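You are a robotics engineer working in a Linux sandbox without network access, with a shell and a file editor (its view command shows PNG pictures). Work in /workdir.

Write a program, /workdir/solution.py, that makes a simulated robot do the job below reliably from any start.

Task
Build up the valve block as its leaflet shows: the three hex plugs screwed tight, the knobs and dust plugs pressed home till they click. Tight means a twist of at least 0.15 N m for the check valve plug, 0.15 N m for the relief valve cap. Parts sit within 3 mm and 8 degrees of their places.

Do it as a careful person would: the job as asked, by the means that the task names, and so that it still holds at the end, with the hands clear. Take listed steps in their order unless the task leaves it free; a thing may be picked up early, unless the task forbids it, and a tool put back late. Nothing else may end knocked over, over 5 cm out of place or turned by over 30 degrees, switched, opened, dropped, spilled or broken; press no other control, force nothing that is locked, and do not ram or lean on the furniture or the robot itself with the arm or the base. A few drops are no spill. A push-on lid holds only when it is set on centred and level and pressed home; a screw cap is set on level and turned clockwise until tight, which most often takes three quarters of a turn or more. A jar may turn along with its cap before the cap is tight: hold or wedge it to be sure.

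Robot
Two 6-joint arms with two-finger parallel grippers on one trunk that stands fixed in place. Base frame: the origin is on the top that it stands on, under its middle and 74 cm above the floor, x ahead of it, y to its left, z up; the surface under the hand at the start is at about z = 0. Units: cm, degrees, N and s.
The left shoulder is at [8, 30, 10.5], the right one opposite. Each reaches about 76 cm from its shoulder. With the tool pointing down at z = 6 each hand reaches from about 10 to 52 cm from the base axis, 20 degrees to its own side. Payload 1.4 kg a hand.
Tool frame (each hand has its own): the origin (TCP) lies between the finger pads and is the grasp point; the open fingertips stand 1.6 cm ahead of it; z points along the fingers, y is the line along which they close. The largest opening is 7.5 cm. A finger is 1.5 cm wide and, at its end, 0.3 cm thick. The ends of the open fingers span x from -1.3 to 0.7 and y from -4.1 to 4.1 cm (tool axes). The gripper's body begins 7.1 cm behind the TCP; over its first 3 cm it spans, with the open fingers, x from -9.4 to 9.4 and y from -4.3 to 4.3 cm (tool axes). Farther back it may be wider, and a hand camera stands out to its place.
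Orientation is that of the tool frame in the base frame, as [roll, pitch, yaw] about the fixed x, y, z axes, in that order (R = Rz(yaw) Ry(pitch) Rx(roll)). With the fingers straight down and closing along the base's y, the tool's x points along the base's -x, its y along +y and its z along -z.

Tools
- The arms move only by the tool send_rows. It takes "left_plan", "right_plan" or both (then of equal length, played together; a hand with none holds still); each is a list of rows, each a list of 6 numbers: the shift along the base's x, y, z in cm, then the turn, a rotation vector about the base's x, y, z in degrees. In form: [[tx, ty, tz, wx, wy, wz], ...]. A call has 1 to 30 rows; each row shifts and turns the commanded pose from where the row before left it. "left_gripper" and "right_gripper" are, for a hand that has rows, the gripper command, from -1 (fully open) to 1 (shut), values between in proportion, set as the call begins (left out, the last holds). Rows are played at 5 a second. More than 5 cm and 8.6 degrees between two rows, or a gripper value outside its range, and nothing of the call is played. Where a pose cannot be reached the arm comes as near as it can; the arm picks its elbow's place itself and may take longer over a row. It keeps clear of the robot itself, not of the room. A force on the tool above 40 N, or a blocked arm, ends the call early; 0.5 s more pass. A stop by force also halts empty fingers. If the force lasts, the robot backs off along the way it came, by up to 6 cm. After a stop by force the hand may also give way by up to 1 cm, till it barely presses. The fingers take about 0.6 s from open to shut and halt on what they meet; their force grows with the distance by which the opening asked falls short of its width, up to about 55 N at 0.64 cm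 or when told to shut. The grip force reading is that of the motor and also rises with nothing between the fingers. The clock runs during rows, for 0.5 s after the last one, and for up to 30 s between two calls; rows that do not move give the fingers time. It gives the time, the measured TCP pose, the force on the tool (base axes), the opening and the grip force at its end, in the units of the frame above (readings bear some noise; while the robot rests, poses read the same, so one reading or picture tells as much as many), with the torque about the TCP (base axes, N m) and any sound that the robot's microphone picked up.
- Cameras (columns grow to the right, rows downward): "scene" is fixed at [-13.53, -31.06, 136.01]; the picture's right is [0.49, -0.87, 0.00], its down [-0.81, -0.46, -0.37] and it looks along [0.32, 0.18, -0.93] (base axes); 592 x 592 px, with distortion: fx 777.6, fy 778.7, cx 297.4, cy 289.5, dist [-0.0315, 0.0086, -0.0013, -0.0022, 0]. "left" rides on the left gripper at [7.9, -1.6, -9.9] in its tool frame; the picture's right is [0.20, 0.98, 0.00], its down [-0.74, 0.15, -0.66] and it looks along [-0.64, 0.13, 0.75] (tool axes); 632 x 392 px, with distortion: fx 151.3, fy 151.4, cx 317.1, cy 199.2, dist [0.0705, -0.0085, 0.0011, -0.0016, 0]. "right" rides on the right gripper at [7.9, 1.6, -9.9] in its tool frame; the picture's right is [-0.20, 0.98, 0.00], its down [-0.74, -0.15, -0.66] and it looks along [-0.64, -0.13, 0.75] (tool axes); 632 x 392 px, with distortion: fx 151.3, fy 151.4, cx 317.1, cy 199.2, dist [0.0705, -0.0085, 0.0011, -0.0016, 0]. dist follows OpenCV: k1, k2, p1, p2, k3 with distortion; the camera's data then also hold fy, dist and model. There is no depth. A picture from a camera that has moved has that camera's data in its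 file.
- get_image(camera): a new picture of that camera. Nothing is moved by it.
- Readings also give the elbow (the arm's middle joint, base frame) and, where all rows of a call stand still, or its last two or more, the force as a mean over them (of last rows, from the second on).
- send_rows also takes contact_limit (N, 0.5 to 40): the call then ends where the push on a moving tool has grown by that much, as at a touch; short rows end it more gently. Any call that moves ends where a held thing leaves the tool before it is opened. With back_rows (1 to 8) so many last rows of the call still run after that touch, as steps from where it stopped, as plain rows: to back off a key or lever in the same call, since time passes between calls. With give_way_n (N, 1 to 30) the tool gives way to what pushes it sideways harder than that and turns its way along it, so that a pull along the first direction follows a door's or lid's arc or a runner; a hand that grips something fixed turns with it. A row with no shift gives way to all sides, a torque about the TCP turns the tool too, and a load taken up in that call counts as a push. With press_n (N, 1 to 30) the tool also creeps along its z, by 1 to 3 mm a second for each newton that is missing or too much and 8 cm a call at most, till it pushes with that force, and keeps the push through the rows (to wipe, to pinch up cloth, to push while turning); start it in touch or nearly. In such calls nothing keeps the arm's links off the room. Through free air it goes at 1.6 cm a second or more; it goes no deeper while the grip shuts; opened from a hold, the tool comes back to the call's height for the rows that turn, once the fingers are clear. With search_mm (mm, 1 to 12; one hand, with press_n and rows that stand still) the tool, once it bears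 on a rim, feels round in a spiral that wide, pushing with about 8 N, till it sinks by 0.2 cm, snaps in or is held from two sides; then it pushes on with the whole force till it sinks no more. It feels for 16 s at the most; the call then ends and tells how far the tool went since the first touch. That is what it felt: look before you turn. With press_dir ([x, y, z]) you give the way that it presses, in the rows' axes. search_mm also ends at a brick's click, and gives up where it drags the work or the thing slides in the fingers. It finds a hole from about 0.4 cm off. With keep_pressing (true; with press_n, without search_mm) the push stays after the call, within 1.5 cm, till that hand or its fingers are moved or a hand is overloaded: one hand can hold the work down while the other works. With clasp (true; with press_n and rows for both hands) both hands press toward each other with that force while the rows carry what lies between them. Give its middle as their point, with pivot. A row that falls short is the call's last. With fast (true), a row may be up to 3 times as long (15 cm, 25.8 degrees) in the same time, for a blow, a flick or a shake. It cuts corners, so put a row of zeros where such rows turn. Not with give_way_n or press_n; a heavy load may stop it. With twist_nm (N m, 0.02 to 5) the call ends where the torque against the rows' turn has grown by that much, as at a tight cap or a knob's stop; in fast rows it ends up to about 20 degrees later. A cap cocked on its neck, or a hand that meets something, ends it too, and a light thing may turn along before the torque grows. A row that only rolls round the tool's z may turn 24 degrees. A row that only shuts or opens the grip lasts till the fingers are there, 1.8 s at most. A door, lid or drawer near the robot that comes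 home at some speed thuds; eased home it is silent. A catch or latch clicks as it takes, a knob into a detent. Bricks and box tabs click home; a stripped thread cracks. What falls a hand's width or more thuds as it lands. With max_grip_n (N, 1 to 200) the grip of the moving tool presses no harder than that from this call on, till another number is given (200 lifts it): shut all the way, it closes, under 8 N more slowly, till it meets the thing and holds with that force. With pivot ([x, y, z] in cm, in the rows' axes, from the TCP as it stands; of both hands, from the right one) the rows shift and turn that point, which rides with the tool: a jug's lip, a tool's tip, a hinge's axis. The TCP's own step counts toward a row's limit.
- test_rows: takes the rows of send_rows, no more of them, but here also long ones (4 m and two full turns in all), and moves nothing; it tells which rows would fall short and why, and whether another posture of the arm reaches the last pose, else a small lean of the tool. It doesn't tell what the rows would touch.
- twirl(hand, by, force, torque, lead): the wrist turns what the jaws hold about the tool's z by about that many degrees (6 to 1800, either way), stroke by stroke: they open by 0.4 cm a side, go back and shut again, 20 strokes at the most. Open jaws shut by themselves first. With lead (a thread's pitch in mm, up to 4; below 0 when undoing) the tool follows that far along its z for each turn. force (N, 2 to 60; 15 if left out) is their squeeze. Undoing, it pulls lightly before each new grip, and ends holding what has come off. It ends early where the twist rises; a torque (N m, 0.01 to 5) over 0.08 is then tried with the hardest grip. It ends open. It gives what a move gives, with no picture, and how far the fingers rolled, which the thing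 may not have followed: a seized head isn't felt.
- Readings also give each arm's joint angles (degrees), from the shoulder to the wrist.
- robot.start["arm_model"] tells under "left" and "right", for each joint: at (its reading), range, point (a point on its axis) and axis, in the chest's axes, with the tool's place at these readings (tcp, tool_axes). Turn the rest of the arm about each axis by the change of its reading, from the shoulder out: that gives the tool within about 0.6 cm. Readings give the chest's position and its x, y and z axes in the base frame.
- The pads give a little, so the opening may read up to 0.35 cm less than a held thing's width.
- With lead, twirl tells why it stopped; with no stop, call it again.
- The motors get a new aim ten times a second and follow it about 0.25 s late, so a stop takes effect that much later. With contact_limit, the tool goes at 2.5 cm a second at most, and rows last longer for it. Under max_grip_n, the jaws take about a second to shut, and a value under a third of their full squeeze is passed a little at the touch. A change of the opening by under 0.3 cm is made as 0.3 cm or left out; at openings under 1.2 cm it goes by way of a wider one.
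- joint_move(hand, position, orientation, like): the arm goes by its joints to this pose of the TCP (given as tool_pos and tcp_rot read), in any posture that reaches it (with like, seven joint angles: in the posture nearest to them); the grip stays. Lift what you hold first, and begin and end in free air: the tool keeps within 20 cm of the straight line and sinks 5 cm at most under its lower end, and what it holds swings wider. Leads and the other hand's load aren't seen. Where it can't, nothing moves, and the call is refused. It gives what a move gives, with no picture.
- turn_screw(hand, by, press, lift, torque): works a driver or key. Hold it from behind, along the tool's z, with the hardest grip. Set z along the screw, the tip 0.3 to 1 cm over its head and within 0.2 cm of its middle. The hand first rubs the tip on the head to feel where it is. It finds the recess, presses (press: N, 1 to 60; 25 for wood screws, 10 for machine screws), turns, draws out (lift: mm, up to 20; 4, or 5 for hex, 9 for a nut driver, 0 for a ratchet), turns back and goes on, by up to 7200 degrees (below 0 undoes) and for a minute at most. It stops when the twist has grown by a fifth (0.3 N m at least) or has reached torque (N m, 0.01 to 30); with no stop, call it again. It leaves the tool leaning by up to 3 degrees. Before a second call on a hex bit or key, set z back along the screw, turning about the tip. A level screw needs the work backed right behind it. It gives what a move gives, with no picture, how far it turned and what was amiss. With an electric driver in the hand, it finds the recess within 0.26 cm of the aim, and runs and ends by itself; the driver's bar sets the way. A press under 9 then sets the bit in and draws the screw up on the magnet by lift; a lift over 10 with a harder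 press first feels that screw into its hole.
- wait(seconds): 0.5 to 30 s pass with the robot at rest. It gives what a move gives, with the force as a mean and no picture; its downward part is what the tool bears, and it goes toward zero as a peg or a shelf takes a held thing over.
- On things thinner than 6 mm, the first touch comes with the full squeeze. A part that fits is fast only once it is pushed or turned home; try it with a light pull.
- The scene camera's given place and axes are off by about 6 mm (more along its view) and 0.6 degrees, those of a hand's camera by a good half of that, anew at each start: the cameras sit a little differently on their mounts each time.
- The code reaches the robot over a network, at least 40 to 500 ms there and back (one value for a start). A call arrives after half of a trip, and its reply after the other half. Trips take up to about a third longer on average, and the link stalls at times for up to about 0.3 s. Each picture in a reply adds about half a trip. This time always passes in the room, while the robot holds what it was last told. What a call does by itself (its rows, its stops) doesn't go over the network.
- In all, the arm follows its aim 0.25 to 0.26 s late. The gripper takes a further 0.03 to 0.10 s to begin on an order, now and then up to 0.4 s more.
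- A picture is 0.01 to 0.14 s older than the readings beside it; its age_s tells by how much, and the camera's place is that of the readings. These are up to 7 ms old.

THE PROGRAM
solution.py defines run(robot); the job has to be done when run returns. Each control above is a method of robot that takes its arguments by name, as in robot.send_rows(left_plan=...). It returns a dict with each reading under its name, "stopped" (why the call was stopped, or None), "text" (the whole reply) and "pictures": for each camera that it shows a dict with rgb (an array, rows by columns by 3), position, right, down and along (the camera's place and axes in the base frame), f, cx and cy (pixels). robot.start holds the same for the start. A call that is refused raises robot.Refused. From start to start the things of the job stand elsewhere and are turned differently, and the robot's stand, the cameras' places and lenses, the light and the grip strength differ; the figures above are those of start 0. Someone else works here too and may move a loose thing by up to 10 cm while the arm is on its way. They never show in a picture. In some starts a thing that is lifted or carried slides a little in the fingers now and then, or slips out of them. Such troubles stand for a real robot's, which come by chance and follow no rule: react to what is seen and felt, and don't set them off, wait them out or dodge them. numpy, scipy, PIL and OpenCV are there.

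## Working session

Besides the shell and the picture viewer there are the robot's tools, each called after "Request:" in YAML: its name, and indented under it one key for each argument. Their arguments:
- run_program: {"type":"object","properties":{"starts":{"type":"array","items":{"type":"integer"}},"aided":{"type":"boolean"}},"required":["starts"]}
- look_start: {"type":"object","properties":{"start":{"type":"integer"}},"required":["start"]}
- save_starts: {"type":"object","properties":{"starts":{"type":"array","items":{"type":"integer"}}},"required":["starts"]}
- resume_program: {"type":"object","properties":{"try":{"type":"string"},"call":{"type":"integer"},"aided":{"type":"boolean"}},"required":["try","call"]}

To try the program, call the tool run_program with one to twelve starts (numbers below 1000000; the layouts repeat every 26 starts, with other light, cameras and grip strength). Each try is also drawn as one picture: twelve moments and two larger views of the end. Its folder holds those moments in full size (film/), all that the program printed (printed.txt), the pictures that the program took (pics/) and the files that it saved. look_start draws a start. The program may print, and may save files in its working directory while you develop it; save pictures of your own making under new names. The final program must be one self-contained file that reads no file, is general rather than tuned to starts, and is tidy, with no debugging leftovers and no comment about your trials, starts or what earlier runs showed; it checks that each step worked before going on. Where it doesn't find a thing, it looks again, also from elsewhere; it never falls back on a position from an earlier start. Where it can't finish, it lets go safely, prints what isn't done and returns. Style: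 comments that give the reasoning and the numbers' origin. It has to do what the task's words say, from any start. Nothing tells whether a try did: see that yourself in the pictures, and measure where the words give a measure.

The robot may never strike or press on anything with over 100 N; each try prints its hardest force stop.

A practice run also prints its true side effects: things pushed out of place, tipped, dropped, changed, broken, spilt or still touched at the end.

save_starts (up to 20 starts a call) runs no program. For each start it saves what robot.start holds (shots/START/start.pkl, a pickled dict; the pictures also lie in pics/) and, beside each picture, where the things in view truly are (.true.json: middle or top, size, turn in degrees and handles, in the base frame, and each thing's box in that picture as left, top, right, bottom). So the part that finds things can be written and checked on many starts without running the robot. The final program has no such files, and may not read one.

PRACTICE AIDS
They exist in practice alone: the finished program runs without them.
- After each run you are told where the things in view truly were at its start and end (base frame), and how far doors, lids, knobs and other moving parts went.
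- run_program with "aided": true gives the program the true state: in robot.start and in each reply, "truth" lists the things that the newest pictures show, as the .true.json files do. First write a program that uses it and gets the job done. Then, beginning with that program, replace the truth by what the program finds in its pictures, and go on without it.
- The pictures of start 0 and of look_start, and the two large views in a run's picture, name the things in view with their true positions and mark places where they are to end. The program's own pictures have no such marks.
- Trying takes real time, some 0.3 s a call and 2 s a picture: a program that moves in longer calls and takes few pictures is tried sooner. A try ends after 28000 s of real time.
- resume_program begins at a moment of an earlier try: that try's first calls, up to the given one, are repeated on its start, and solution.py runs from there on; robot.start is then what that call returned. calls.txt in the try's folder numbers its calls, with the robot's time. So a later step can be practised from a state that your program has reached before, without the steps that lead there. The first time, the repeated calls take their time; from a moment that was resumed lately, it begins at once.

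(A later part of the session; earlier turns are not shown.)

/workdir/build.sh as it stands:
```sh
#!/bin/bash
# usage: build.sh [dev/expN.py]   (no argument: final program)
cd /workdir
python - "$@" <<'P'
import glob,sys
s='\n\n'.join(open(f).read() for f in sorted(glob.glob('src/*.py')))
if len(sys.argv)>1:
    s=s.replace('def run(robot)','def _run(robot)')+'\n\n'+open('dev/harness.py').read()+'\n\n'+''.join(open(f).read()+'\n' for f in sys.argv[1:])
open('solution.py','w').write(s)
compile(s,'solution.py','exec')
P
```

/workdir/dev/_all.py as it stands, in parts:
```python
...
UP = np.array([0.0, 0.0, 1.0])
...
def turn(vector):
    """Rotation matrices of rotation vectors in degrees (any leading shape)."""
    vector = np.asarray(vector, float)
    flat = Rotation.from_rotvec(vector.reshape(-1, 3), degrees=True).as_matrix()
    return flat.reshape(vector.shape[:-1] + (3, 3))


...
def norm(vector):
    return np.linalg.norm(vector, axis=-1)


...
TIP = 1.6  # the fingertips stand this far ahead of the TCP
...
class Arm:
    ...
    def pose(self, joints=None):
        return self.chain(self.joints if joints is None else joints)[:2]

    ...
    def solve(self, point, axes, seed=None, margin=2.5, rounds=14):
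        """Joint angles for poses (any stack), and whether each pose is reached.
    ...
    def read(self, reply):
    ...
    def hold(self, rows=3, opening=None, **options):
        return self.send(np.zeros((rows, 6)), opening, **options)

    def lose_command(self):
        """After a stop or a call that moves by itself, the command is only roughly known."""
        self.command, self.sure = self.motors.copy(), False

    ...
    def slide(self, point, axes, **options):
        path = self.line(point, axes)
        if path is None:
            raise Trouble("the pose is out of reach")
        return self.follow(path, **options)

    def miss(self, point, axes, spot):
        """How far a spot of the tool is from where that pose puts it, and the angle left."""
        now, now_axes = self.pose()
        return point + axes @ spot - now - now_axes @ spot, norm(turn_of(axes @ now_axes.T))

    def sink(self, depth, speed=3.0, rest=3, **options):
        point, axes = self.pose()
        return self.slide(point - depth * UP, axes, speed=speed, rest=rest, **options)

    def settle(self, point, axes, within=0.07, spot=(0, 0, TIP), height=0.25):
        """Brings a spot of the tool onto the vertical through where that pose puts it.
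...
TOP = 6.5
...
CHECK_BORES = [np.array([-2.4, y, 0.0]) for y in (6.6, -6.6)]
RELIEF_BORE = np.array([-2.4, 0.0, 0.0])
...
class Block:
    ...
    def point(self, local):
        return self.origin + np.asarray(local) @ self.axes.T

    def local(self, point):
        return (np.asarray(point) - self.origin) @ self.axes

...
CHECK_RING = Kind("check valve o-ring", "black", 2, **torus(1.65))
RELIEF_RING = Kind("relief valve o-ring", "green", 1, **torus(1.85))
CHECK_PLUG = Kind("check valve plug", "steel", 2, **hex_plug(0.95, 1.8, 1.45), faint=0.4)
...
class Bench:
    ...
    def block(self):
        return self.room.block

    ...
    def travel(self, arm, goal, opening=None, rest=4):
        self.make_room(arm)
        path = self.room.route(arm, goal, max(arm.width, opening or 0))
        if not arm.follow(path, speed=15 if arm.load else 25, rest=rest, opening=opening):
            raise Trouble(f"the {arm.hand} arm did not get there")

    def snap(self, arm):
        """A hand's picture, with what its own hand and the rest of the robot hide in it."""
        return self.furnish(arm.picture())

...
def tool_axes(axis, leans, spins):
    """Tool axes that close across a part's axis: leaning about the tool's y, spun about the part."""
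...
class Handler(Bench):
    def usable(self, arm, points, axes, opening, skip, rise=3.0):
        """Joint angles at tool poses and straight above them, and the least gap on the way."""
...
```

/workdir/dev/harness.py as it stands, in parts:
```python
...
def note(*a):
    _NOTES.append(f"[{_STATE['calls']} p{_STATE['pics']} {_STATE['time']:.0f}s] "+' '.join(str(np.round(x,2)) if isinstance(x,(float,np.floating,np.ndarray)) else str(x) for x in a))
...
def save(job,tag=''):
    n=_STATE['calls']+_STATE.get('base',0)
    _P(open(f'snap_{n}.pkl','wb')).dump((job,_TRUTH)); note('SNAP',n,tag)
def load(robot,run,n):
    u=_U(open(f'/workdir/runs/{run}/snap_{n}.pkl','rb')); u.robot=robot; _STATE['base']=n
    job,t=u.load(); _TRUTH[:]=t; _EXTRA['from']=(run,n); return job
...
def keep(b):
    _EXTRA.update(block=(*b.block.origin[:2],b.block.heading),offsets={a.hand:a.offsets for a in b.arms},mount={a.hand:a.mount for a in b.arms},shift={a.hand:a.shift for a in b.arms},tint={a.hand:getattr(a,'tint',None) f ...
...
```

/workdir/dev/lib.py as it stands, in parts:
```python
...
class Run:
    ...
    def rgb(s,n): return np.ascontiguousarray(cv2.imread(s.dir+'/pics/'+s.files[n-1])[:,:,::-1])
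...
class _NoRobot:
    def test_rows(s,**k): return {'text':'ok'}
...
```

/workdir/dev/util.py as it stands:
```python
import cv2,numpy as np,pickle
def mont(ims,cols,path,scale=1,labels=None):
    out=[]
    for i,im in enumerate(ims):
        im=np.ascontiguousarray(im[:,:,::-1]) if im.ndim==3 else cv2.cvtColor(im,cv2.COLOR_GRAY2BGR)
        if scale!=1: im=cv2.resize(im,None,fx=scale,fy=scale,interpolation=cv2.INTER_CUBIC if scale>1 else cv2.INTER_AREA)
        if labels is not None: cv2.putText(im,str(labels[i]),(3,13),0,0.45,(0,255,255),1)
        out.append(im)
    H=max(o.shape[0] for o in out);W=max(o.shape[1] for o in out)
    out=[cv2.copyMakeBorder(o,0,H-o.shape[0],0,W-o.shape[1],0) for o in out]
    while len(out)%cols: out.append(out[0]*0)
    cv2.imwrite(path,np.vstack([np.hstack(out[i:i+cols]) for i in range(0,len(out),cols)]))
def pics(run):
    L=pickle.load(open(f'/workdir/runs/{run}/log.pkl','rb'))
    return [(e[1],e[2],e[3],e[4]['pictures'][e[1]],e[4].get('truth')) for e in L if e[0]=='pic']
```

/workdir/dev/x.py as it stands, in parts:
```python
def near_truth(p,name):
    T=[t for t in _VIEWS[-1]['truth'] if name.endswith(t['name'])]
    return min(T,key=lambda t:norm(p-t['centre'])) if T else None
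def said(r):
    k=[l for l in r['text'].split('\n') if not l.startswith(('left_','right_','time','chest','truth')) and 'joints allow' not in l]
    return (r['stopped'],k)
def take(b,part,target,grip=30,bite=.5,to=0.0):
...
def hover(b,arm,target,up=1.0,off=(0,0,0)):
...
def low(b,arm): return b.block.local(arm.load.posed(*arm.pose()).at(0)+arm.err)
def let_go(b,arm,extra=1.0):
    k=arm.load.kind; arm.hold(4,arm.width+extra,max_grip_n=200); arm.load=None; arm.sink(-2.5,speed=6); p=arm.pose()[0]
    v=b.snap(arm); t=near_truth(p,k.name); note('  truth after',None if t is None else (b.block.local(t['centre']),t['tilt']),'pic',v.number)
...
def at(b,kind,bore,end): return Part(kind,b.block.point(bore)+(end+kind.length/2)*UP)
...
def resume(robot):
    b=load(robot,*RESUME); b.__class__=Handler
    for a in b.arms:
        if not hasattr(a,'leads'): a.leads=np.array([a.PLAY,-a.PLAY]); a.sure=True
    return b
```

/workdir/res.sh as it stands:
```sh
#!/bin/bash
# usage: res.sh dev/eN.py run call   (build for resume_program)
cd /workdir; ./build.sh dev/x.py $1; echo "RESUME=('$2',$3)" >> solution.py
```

```bash
cd /workdir; cat runs/017_start3/notes.txt; cd dev; cat > zoom.py <<'P'
from lib import *
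import sys
def zoom(rn,ns,cols=6,k=2.0,box=(115,235,265,375)):
    r=Run(rn); mont([cv2.resize(r.rgb(n)[box[0]:box[1],box[2]:box[3]],None,fx=k,fy=k,interpolation=cv2.INTER_CUBIC) for n in ns if n<=len(r.files)],cols,'../v/a.png',1,ns)
if __name__=='__main__': zoom((int(sys.argv[1]),int(sys.argv[2])),eval(sys.argv[3]))
P
python zoom.py 17 3 "list(range(1,19))"
```

```text
[5 p1 409s] take check valve o-ring left [ 0.  0. -1.] [-0.03 -0.01 -0.02] True [-0.03 -0.01 -0.02]
[7 p2 411s]   width 3.1 0.8 [ 0.04 -0.    1.22]
[9 p3 413s]   in hand truth [0.17 0.03 1.57] 1 3.08 pic 3 None 0.5
[14 p4 421s]   hover 163 err [-0.07 -0.1  -0.01] True 2 [0.01 0.05 0.  ] truth-belief (array([-0.19,  0.23, -0.21]), 1) pic 4
[15 p4 423s]   down [-0.13  0.1   0.22] [0.2, -0.4, 4.7] 3.08
[19 p6 426s]   truth after (array([-2.55,  6.77, -0.2 ]), 6) pic 6
[19 p6 426s] SNAP 249 check valve o-ring
[26 p7 439s] take check valve o-ring right [ 0.  0. -1.] [-0.1   0.03 -0.05] True [ 0.07 -0.02 -0.1 ]
[28 p8 442s]   width 2.99 7.4 [-0.06  0.03  1.3 ]
[30 p9 444s]   in hand truth [-0.7   0.58  4.42] 32 2.88 pic 9 stopped in row 4 (right hand): the held thing left the tool; the commanded pose is now the measured one 0.1
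[38 p10 457s]   hover 185 err [0.09 0.09 0.03] True 5 [ 0.04  0.04 -0.19] truth-belief (array([-0.31, 13.37, -1.84]), 6) pic 10
[39 p10 459s]   down [-0.01  0.    0.37] [0.5, 0.0, 1.5] 2.88
[43 p12 462s]   truth after (array([-2.55,  6.77, -0.2 ]), 6) pic 12
[43 p12 462s] SNAP 273 check valve o-ring
[47 p13 470s] take relief valve o-ring right [ 0.  0. -1.] [-0.03 -0.08  0.07] True [-0.03 -0.08  0.07]
[49 p14 473s]   width 3.45 3.2 [ 0.01 -0.09  1.38]
[51 p15 475s]   in hand truth [-0.68  0.13  4.42] 16 2.99 pic 15 stopped in row 5 (right hand): the held thing left the tool; the commanded pose is now the measured one 0.0
[57 p16 486s]   hover 233 err [ 0.05  0.05 -0.  ] True 3 [-0.02 -0.02  0.1 ] truth-belief (array([  7.59, -31.76,  -4.96]), 17) pic 16
[58 p16 487s]   down [-0.05 -0.11  0.01] [2.3, 1.3, 5.4] 2.99
[62 p18 491s]   truth after (array([  5.4 , -31.94,  -3.6 ]), 17) pic 18
[62 p18 491s] SNAP 292 relief valve o-ring
```

View /workdir/v/a.png

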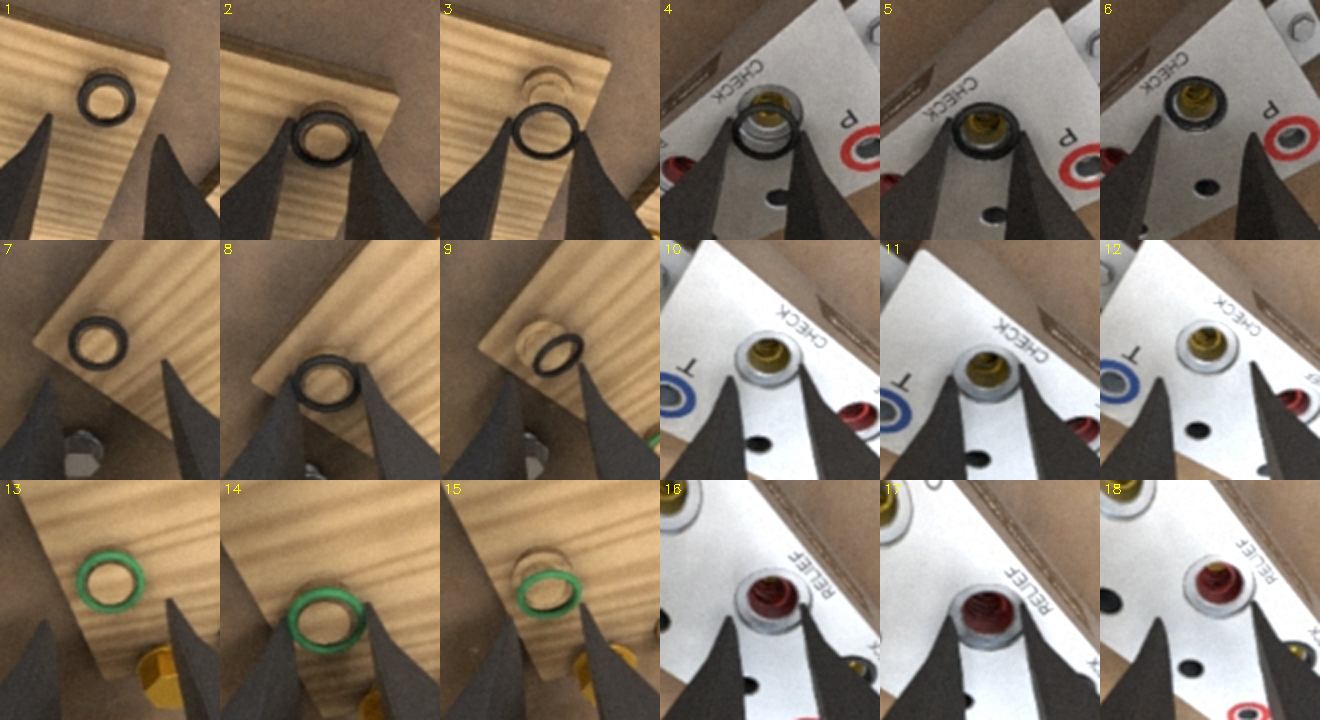

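```bash
cd /workdir
cat > dev/e7.py <<'P'
def twirl(b,arm,**k):
    r=robot_.twirl(hand=arm.hand,**k); arm.read(r); arm.lose_command(); note('  twirl',k,said(r),arm.width,b.block.local(arm.pose()[0]),arm.raw[5])
def _main(robot):
    global robot_; robot_=robot
    b=resume(robot)
    try:
        for kind,bore,grip,bite,to in [(CHECK_RING,CHECK_BORES[1],200,.6,3.14),(RELIEF_RING,RELIEF_BORE,200,.6,3.54)]:
            try:
                tg=at(b,kind,bore,bite-.1); part=min((p for p in b.room.parts if p.kind is kind),key=lambda p:norm(p.centre-tg.centre))
                arm=take(b,part,tg,grip,bite,to); p,A=hover(b,arm,tg,0.6)
                arm.sink(0.7,free=False); note('  down',low(b,arm)-bore,arm.reply[arm.hand+'_wrist_force'],arm.width); b.snap(arm)
                let_go(b,arm); save(b,kind.name)
            except Trouble as e: note('TROUBLE',kind.name,e)
        for kind,bore in [(CHECK_PLUG,CHECK_BORES[0]),(CHECK_PLUG,CHECK_BORES[1])]:
            try:
                tg=at(b,kind,bore,-0.9); part=min((p for p in b.room.parts if p.kind is kind),key=lambda p:norm(p.centre-tg.centre))
                arm=take(b,part,tg); p,A=hover(b,arm,tg,1.2)
                arm.sink(1.6,free=False); note('  down',low(b,arm)-bore,arm.reply[arm.hand+'_wrist_force'],arm.width); b.snap(arm)
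                note('  truth',near_truth(tg.centre,kind.name)); save(b,'set')
                twirl(b,arm,by=1080,lead=1.5,torque=0.25); b.snap(arm); note('  truth',near_truth(tg.centre,kind.name))
                let_go(b,arm); save(b,kind.name)
            except Trouble as e: note('TROUBLE',kind.name,e)
    finally: keep(b)
P
./res.sh dev/e7.py 017_start3 249
```

```text
(no output)
```

Request:
resume_program:
  try: "017_start3"
  call: 249
  aided: true

```text
start 3: the program ran to its end; ended at 682 s after 79 calls; force stops 0; side effects: none; picture: runs/018_start3/film.png
truly, at the start (base frame, cm): steel ball middle [33.1, 29.5, 2.8], turned 54.0 degrees; check spring middle [13.4, 30.5, 1.0], turned -95.0 degrees; check valve o-ring middle [20.8, 30.7, 2.9], turned -84.0 degrees; return spring middle [41.0, 12.7, 1.1], turned 79.0 degrees; valve spool middle [38.7, 26.5, 4.5], turned -84.0 degrees; steel ball middle [48.9, -26.3, 1.0], turned -39.0 degrees; check spring middle [40.7, -38.2, 1.0], turned -169.0 degrees; check valve o-ring middle [19.1, -31.6, 2.9], turned -93.0 degrees; return spring middle [33.6, 6.7, 1.1], turned -5.0 degrees; valve spool middle [36.8, -26.4, 4.5], turned -93.0 degrees; relief poppet middle [25.7, 22.5, 2.7], turned 32.0 degrees; relief spring middle [47.1, 27.1, 1.4], turned -50.0 degrees; relief valve o-ring middle [30.7, -32.3, 2.9], turned -93.0 degrees; check valve plug middle [34.5, -12.4, 1.4], turned 74.0 degrees; spool knob middle [32.1, 24.3, 3.1], turned 170.0 degrees; check valve plug middle [24.3, -40.5, 1.4], turned -85.0 degrees
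truly, at the end (base frame, cm): check spring middle [23.7, 6.4, 4.1], turned -134.0 degrees; check valve o-ring middle [23.5, 6.5, 6.3], turned -148.0 degrees; return spring middle [41.0, 12.7, 1.1], turned 79.0 degrees; valve spool middle [38.7, 26.5, 4.5], turned -84.0 degrees; check spring middle [23.6, -6.9, 4.1], turned -110.0 degrees; check valve o-ring middle [19.2, -31.5, 2.9], turned -92.0 degrees; valve spool middle [36.8, -26.4, 4.5], turned -93.0 degrees; relief spring middle [23.8, -0.3, 3.8], turned -121.0 degrees; relief valve o-ring middle [30.9, -32.2, 2.9], turned -88.0 degrees; spool knob middle [37.7, 21.7, 3.1], turned 132.0 degrees; dust plug middle [14.5, 20.2, 1.2], turned 121.0 degrees; check valve plug middle [23.6, -6.8, 6.7], turned -3.0 degrees; spool knob middle [12.9, -4.6, 1.3], turned -145.0 degrees; dust plug middle [15.7, 7.4, 1.2], turned -103.0 degrees; relief valve cap middle [37.7, -30.8, 3.4], turned -170.0 degrees; plain bush middle [24.2, 43.3, 2.6], turned -90.0 degrees
calls 79 pics 24 cpu 3
```

```bash
cd /workdir; cat runs/018_start3/notes.txt; cd dev; python zoom.py 18 3 "list(range(1,25))"
```

```text
[8 p1 440s] take check valve o-ring right [ 0.  0. -1.] [-0.13  0.02 -0.01] True [ 0.02 -0.01 -0.05]
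[10 p2 443s]   width 3.1 0.5 [-0.02  0.    1.05]
[12 p3 445s]   in hand truth [0.05 0.14 4.09] 0 3.1 pic 3 None 0.2
[17 p4 454s]   hover 183 err [0.08 0.07 0.01] True 2 [ 0.  -0.   0.1] truth-belief (array([-0.17, 13.4 , -2.15]), 6) pic 4
[18 p4 456s]   down [0.03 0.04 0.41] [-0.9, -0.5, 1.5] 3.1
[22 p6 460s]   truth after (array([-2.55,  6.77, -0.2 ]), 6) pic 6
[22 p6 460s] SNAP 271 check valve o-ring
[26 p7 467s] take relief valve o-ring right [ 0.  0. -1.] [ 0.01 -0.04  0.03] True [ 0.01 -0.04  0.03]
[28 p8 469s]   width 3.5 0.1 [-0.02 -0.04  0.97]
[30 p9 471s]   in hand truth [-0.04  0.1   4.04] 0 3.5 pic 9 None 0.1
[34 p10 479s]   hover 243 err [ 0.05  0.06 -0.  ] True 1 [-0.02 -0.02 -0.12] truth-belief (array([  7.22, -31.93,  -5.56]), 0) pic 10
[35 p10 480s]   down [ 0.01 -0.    0.53] [0.4, 0.5, 1.0] 3.5
[39 p12 484s]   truth after (array([  4.8 , -31.94,  -3.6 ]), 0) pic 12
[39 p12 484s] SNAP 288 relief valve o-ring
[43 p13 491s] take check valve plug right [ 0.  0. -1.] [-0.07 -0.03 -0.05] True [-0.07 -0.03 -0.05]
[44 p13 494s]   width 2.93 26.7 [0.08 0.01 1.95]
[46 p14 496s]   in hand truth [-0.03  0.02  1.94] 0 2.93 pic 14 None 26.3
[50 p15 503s]   hover 153 err [-0.02  0.07 -0.21] True 1 [-0.    0.04  0.14] truth-belief (array([-0.02,  0.05, -0.08]), 1) pic 15
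[51 p15 505s]   down [ 0.04  0.09 -0.82] [2.5, 5.0, 3.0] 2.93
[52 p16 505s]   truth {'name': 'check valve plug', 'centre': [23.6, 6.4, 7.0], 'size': [3.6, 3.5, 2.7], 'yaw': 135.0, 'tilt': 0, 'foot_top_z': [5.7, 8.4]}
[52 p16 505s] SNAP 301 set
[53 p16 580s]   twirl {'by': 1080, 'lead': 1.5, 'torque': 0.25} (None, ['fingers rolled: 342.0', 'strokes: 5']) 7.46 [-2.26  6.87  2.23] 100.37
[54 p17 580s]   truth {'name': 'check valve plug', 'centre': [23.6, 6.4, 6.9], 'size': [3.6, 3.5, 2.7], 'yaw': 165.0, 'tilt': 0, 'foot_top_z': [5.5, 8.2]}
[57 p18 584s]   truth after (array([-2.45,  6.67,  0.4 ]), 0) pic 18
[57 p18 584s] SNAP 306 check valve plug
[61 p19 593s] take check valve plug right [ 0.  0. -1.] [-0.02 -0.06  0.05] True [-0.02 -0.06  0.05]
[62 p19 596s]   width 2.95 27.6 [ 0.01 -0.07  1.85]
[64 p20 598s]   in hand truth [0.06 0.06 2.02] 1 2.95 pic 20 None 27.5
[72 p21 611s]   hover 182 err [ 0.11  0.07 -0.08] True 5 [ 0.02 -0.03  0.11] truth-belief (array([-0.24, -0.04, -0.02]), 0) pic 21
[73 p21 613s]   down [-0.08 -0.05 -0.62] [0.5, 1.8, 9.4] 2.93
[74 p22 613s]   truth {'name': 'check valve plug', 'centre': [23.4, -7.0, 7.3], 'size': [3.6, 3.5, 2.7], 'yaw': -26.0, 'tilt': 1, 'foot_top_z': [5.9, 8.7]}
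[74 p22 613s] SNAP 323 set
[75 p22 678s]   twirl {'by': 1080, 'lead': 1.5, 'torque': 0.25} (None, ['fingers rolled: 696.0', 'strokes: 7']) 4.53 [-2.29 -6.66  2.8 ] -2.36
[76 p23 678s]   truth {'name': 'check valve plug', 'centre': [23.6, -6.8, 6.7], 'size': [3.6, 3.5, 2.7], 'yaw': -3.0, 'tilt': 0, 'foot_top_z': [5.4, 8.1]}
[79 p24 682s]   truth after (array([-2.46, -6.53,  0.2 ]), 0) pic 24
[79 p24 682s] SNAP 328 check valve plug
```

View /workdir/v/a.png

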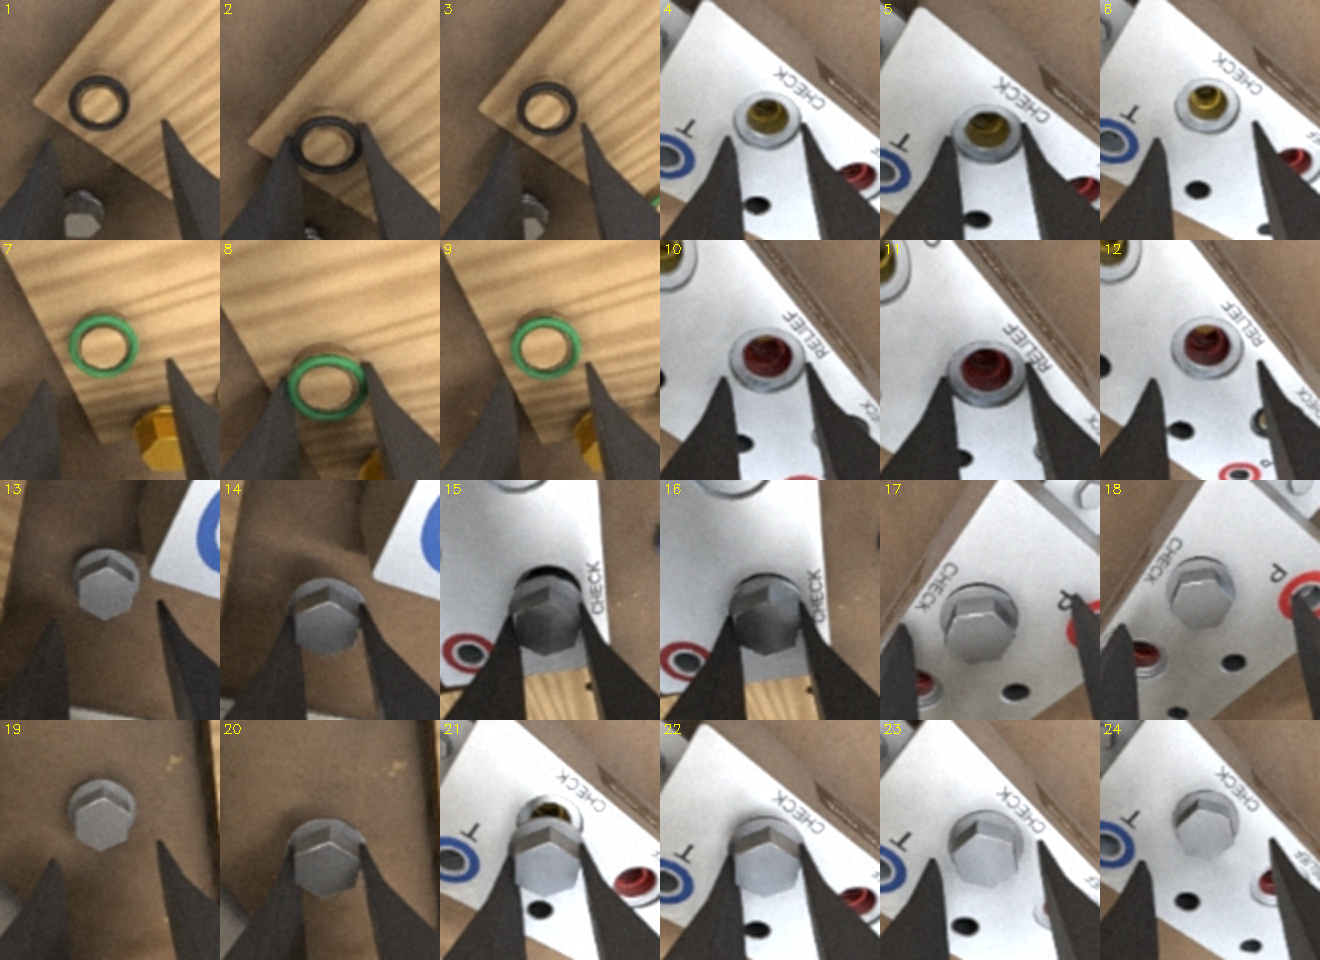

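```bash
cd /workdir && python - <<'P'
import pickle
L=pickle.load(open('runs/018_start3/log.pkl','rb'))['log']
for e in L:
    if e[0]=='twirl': print([l for l in e[2]['text'].split('\n') if not l.startswith(('left','chest','truth'))])
P
cat > dev/e8.py <<'P'
def goto(b,arm,p,op):
    A=tool_axes(UP,0,np.arange(0,360,10)); q,g=b.usable(arm,np.tile(p,(36,1)),A,op,[x for x in b.room.parts if norm(x.centre-p)<3])
    i=np.where(g>0.05,np.abs(q[:,0,5]),999).argmin(); b.travel(arm,q[i,1],op); arm.slide(p+.8*UP,A[i],speed=6,rest=3); arm.slide(p,A[i],speed=4,rest=3); arm.settle(p,A[i],0.06,height=.08); return A[i]
def tr(b,arm,name):
    b.snap(arm); p,A=arm.pose(); t=near_truth(p,name); return (np.array(t['centre'])-p)@A,t['tilt']
def _main(robot):
    b=resume(robot); L,R=b.arms
    try:
        for z,what in [(2.0,'post'),(2.85,'spigot')]:
            goto(b,L,np.array([20.8,30.7,z+1.75]),4.6); L.hold(7,0.0,max_grip_n=5); note(what,L.width); L.hold(4,4.6,max_grip_n=200); L.sink(-2)
        for c,z,ops,name in [([19.2,-31.5],2.65,(3.35,3.02,2.7),'check valve o-ring'),([30.9,-32.2],2.35,(3.7,3.38),'relief valve o-ring')]:
            goto(b,R,np.array(c+[z+1.75]),5.0); note(name,'tip',R.pose()[0][2]-1.75)
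            for o in ops: r=R.hold(4,o); note('  ',o,R.width,r['right_grasp_force'],tr(b,R,name))
            for k in range(5):
                R.sink(-0.25,speed=1.5); note('   up',R.pose()[0][2]-1.75,R.width,R.reply['right_grasp_force'],R.reply['stopped'],tr(b,R,name))
            R.sink(1.0); R.hold(4,5.0); R.sink(-3)
        bore=b.block.point(CHECK_BORES[0]); p=bore+(0.65+1.75)*UP
        for stroke in range(6):
            A=tool_axes(UP,0,np.arange(0,360,10)); q,ok=L.solve(p,A); i=np.where(ok,np.abs(q[:,5]+75),999).argmin()
            if stroke==0: b.travel(L,L.solve(p+3*UP,A[i],q[i])[0],4.6); L.slide(p,A[i],speed=5,rest=3); L.settle(p,A[i],0.06,height=.1)
            else: L.slide(p,A[i],speed=15,rest=3); L.settle(p,A[i],0.1,height=.15)
            L.hold(6,0.0,max_grip_n=20); out=[]; A0=A[i]
            for k in range(1,7):
                ok=L.slide(p,turn(-25*k*UP)@A0,speed=8,rest=2,free=False,twist_nm=0.3)
                out.append((L.reply['left_torque'][2],round(float(L.miss(p,turn(-25*k*UP)@A0,[0,0,0])[1]),1),L.width))
                if not ok: out.append(L.reply['stopped']); break
            b.snap(L); t=near_truth(bore,'check valve plug'); note('stroke',L.raw[5],out,t['yaw'],t['foot_top_z'],said(L.reply)); L.hold(4,4.6,max_grip_n=200)
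            if not ok and stroke>3: break
    finally: keep(b)
P
./res.sh dev/e8.py 018_start3 328
```

```text
['time: 580.5', 'right_tool_pos: [23.16, 7.67, 9.1]', 'right_tcp_rot: [176.9, -2.5, 138.5]', 'right_wrist_force: [1.2, 2.3, 1.1]', 'right_mean force: [1.13, 1.79, 1.01]', 'right_torque: [-0.05, 0.01, 0.02]', 'right_width: 7.46', 'right_grasp_force: 0.1', 'right_joint angles: [58.7, 26.2, 0.0, 80.6, 69.7, 88.1, 100.3]', 'right_elbow: [13.1, -18.3, 34.21]', 'fingers rolled: 342.0', 'strokes: 5']
['time: 678.1', 'right_tool_pos: [23.05, -5.74, 9.2]', 'right_tcp_rot: [177.2, 1.7, -124.0]', 'right_wrist_force: [-1.8, -1.8, -0.3]', 'right_mean force: [-1.39, -1.48, -0.85]', 'right_torque: [-0.02, -0.03, 0.02]', 'right_width: 4.53', 'right_grasp_force: 0.0', 'right_joint angles: [53.7, 13.8, 0.0, 96.3, 68.3, 87.1, -2.3]', 'right_elbow: [10.91, -23.32, 36.1]', 'fingers rolled: 696.0', 'strokes: 7']
```

Request:
resume_program:
  try: "018_start3"
  call: 328
  aided: true

```text
start 3: the program ran to its end; ended at 788 s after 69 calls; force stops 0; side effects: vb check plug0 is still touched; picture: runs/019_start3/film.png
truly, at the start (base frame, cm): steel ball middle [33.1, 29.5, 2.8], turned 54.0 degrees; check spring middle [13.4, 30.5, 1.0], turned -95.0 degrees; check valve o-ring middle [20.8, 30.7, 2.9], turned -84.0 degrees; return spring middle [41.0, 12.7, 1.1], turned 79.0 degrees; valve spool middle [38.7, 26.5, 4.5], turned -84.0 degrees; steel ball middle [48.9, -26.3, 1.0], turned -39.0 degrees; check spring middle [40.7, -38.2, 1.0], turned -169.0 degrees; check valve o-ring middle [19.1, -31.6, 2.9], turned -93.0 degrees; return spring middle [33.6, 6.7, 1.1], turned -5.0 degrees; valve spool middle [36.8, -26.4, 4.5], turned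 -93.0 degrees; relief poppet middle [25.7, 22.5, 2.7], turned 32.0 degrees; relief spring middle [47.1, 27.1, 1.4], turned -50.0 degrees; relief valve o-ring middle [30.7, -32.3, 2.9], turned -93.0 degrees; check valve plug middle [34.5, -12.4, 1.4], turned 74.0 degrees; spool knob middle [32.1, 24.3, 3.1], turned 170.0 degrees; check valve plug middle [24.3, -40.5, 1.4], turned -85.0 degrees
truly, at the end (base frame, cm): check spring middle [23.7, 6.4, 4.1], turned -134.0 degrees; check valve o-ring middle [23.5, 6.5, 6.3], turned -148.0 degrees; return spring middle [41.0, 12.7, 1.1], turned 79.0 degrees; valve spool middle [38.8, 26.5, 4.5], turned -83.0 degrees; check spring middle [23.6, -6.9, 4.1], turned -110.0 degrees; check valve o-ring middle [20.0, -29.3, 2.5], turned -11.0 degrees; valve spool middle [36.9, -26.3, 4.5], turned -93.0 degrees; relief spring middle [23.8, -0.3, 3.8], turned -121.0 degrees; relief valve o-ring middle [30.6, -32.2, 2.9], turned -88.0 degrees; check valve plug middle [23.6, 6.4, 6.9], turned 145.0 degrees; spool knob middle [37.7, 21.7, 3.1], turned 132.0 degrees; check valve plug middle [23.6, -6.8, 6.7], turned -3.0 degrees; spool knob middle [12.9, -4.6, 1.3], turned -145.0 degrees; dust plug middle [15.7, 7.4, 1.2], turned -103.0 degrees; relief valve cap middle [37.7, -30.8, 3.4], turned -170.0 degrees; valve parts board middle [30.1, 25.5, 1.5], turned -83.0 degrees
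Traceback (most recent call last):
  File "solution.py", line 1664, in run
    try: _main(r)
         ~~~~~^^^
  File "solution.py", line 1785, in _main
    ok=L.slide(p,turn(-25*k*UP)@A0,speed=8,rest=2,free=False,twist_nm=0.3)
  File "solution.py", line 411, in slide
    raise Trouble("the pose is out of reach")
<run_path>.Trouble: the pose is out of reach

calls 69 pics 15 cpu 1
```

```bash
cd /workdir; cat runs/019_start3/notes.txt | sed 's/array//g'
```

```text
[5 p0 694s] post 2.82
[12 p0 708s] spigot 0.09
[18 p0 720s] check valve o-ring tip 2.69
[20 p1 722s]    3.35 3.34 0.7 (([ 0.01, -0.02,  1.51]), 0)
[22 p2 723s]    3.02 3.06 0.7 (([-0.02,  0.05,  1.5 ]), 0)
[24 p3 725s]    2.7 2.97 21.9 (([-0.02,  0.09,  1.48]), 0)
[26 p4 726s]    up 2.94 2.55 0.1 stopped in row 4 (right hand): the held thing left the tool; the commanded pose is now the measured one (([0.68, 0.74, 0.28]), 104)
[28 p5 728s]    up 3.18 2.55 0.1 None (([0.76, 0.77, 0.51]), 103)
[30 p6 729s]    up 3.31 2.55 0.0 None (([0.64, 0.83, 0.54]), 102)
[32 p7 731s]    up 3.45 2.55 0.1 None (([0.48, 0.8 , 0.69]), 100)
[34 p8 732s]    up 3.62 2.55 0.0 None (([0.34, 0.86, 0.86]), 99)
[40 p8 746s] relief valve o-ring tip 2.34
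[42 p9 747s]    3.7 3.74 0.1 (([-0.03,  0.09,  1.16]), 0)
[44 p10 749s]    3.38 3.41 4.0 (([-0.04,  0.09,  1.13]), 0)
[46 p11 750s]    up 2.64 3.37 1.0 stopped in row 4 (right hand): the held thing left the tool; the commanded pose is now the measured one (([-0.05,  0.1 ,  1.39]), 0)
[48 p12 752s]    up 2.86 3.39 2.6 None (([-0.1 ,  0.11,  1.62]), 0)
[50 p13 753s]    up 3.07 3.34 0.2 stopped in row 2 (right hand): the held thing left the tool; the commanded pose is now the measured one (([-0.13,  0.04,  1.92]), 2)
[52 p14 754s]    up 3.34 3.34 0.0 None (([-0.24,  0.05,  2.2 ]), 2)
[54 p15 756s]    up 3.48 3.34 0.1 None (([-0.38,  0.06,  2.33]), 2)
[69 p15 788s] Traceback (most recent call last):
  File "solution.py", line 1664, in run
    try: _main(r)
         ~~~~~^^^
  File "solution.py", line 1785, in _main
    ok=L.slide(p,turn(-25*k*UP)@A0,speed=8,rest=2,free=False,twist_nm=0.3)
  File "solution.py", line 411, in slide
    raise Trouble("the pose is out of reach")
<run_path>.Trouble: the pose is out of reach
```

```bash
cd /workdir && ls && wc -l src/*.py dev/*.py
```

```text
build.sh
dev
pics
res.sh
runs
shots
solution.py
src
start0
tools_truth.py
v
   115 src/10_base.py
   333 src/20_arm.py
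   300 src/30_block.py
   206 src/40_parts.py
   178 src/50_room.py
   240 src/55_find.py
   173 src/60_look.py
    69 src/70_handle.py
  1630 dev/_all.py
     9 dev/a.py
    61 dev/b1.py
    34 dev/b2.py
    23 dev/b3.py
    19 dev/c1.py
    26 dev/c2.py
     8 dev/c3.py
    22 dev/c4.py
    25 dev/c5.py
    25 dev/cam.py
    14 dev/d1.py
     7 dev/e1.py
    32 dev/e2.py
    27 dev/e3.py
    45 dev/e4.py
    15 dev/e5.py
    11 dev/e6.py
    23 dev/e7.py
    29 dev/e8.py
    26 dev/exp1.py
    14 dev/exp2.py
    10 dev/exp3.py
    12 dev/exp4.py
     9 dev/f1.py
     8 dev/f2.py
    67 dev/f3.py
    21 dev/fake.py
    14 dev/g1.py
    87 dev/harness.py
    32 dev/kin.py
    18 dev/l1.py
    65 dev/lib.py
    26 dev/m1.py
    24 dev/mini.py
    41 dev/p1.py
    16 dev/p2.py
    12 dev/recal.py
    33 dev/t1.py
    15 dev/util.py
    18 dev/ws.py
    41 dev/x.py
     5 dev/zoom.py
  4313 total
```

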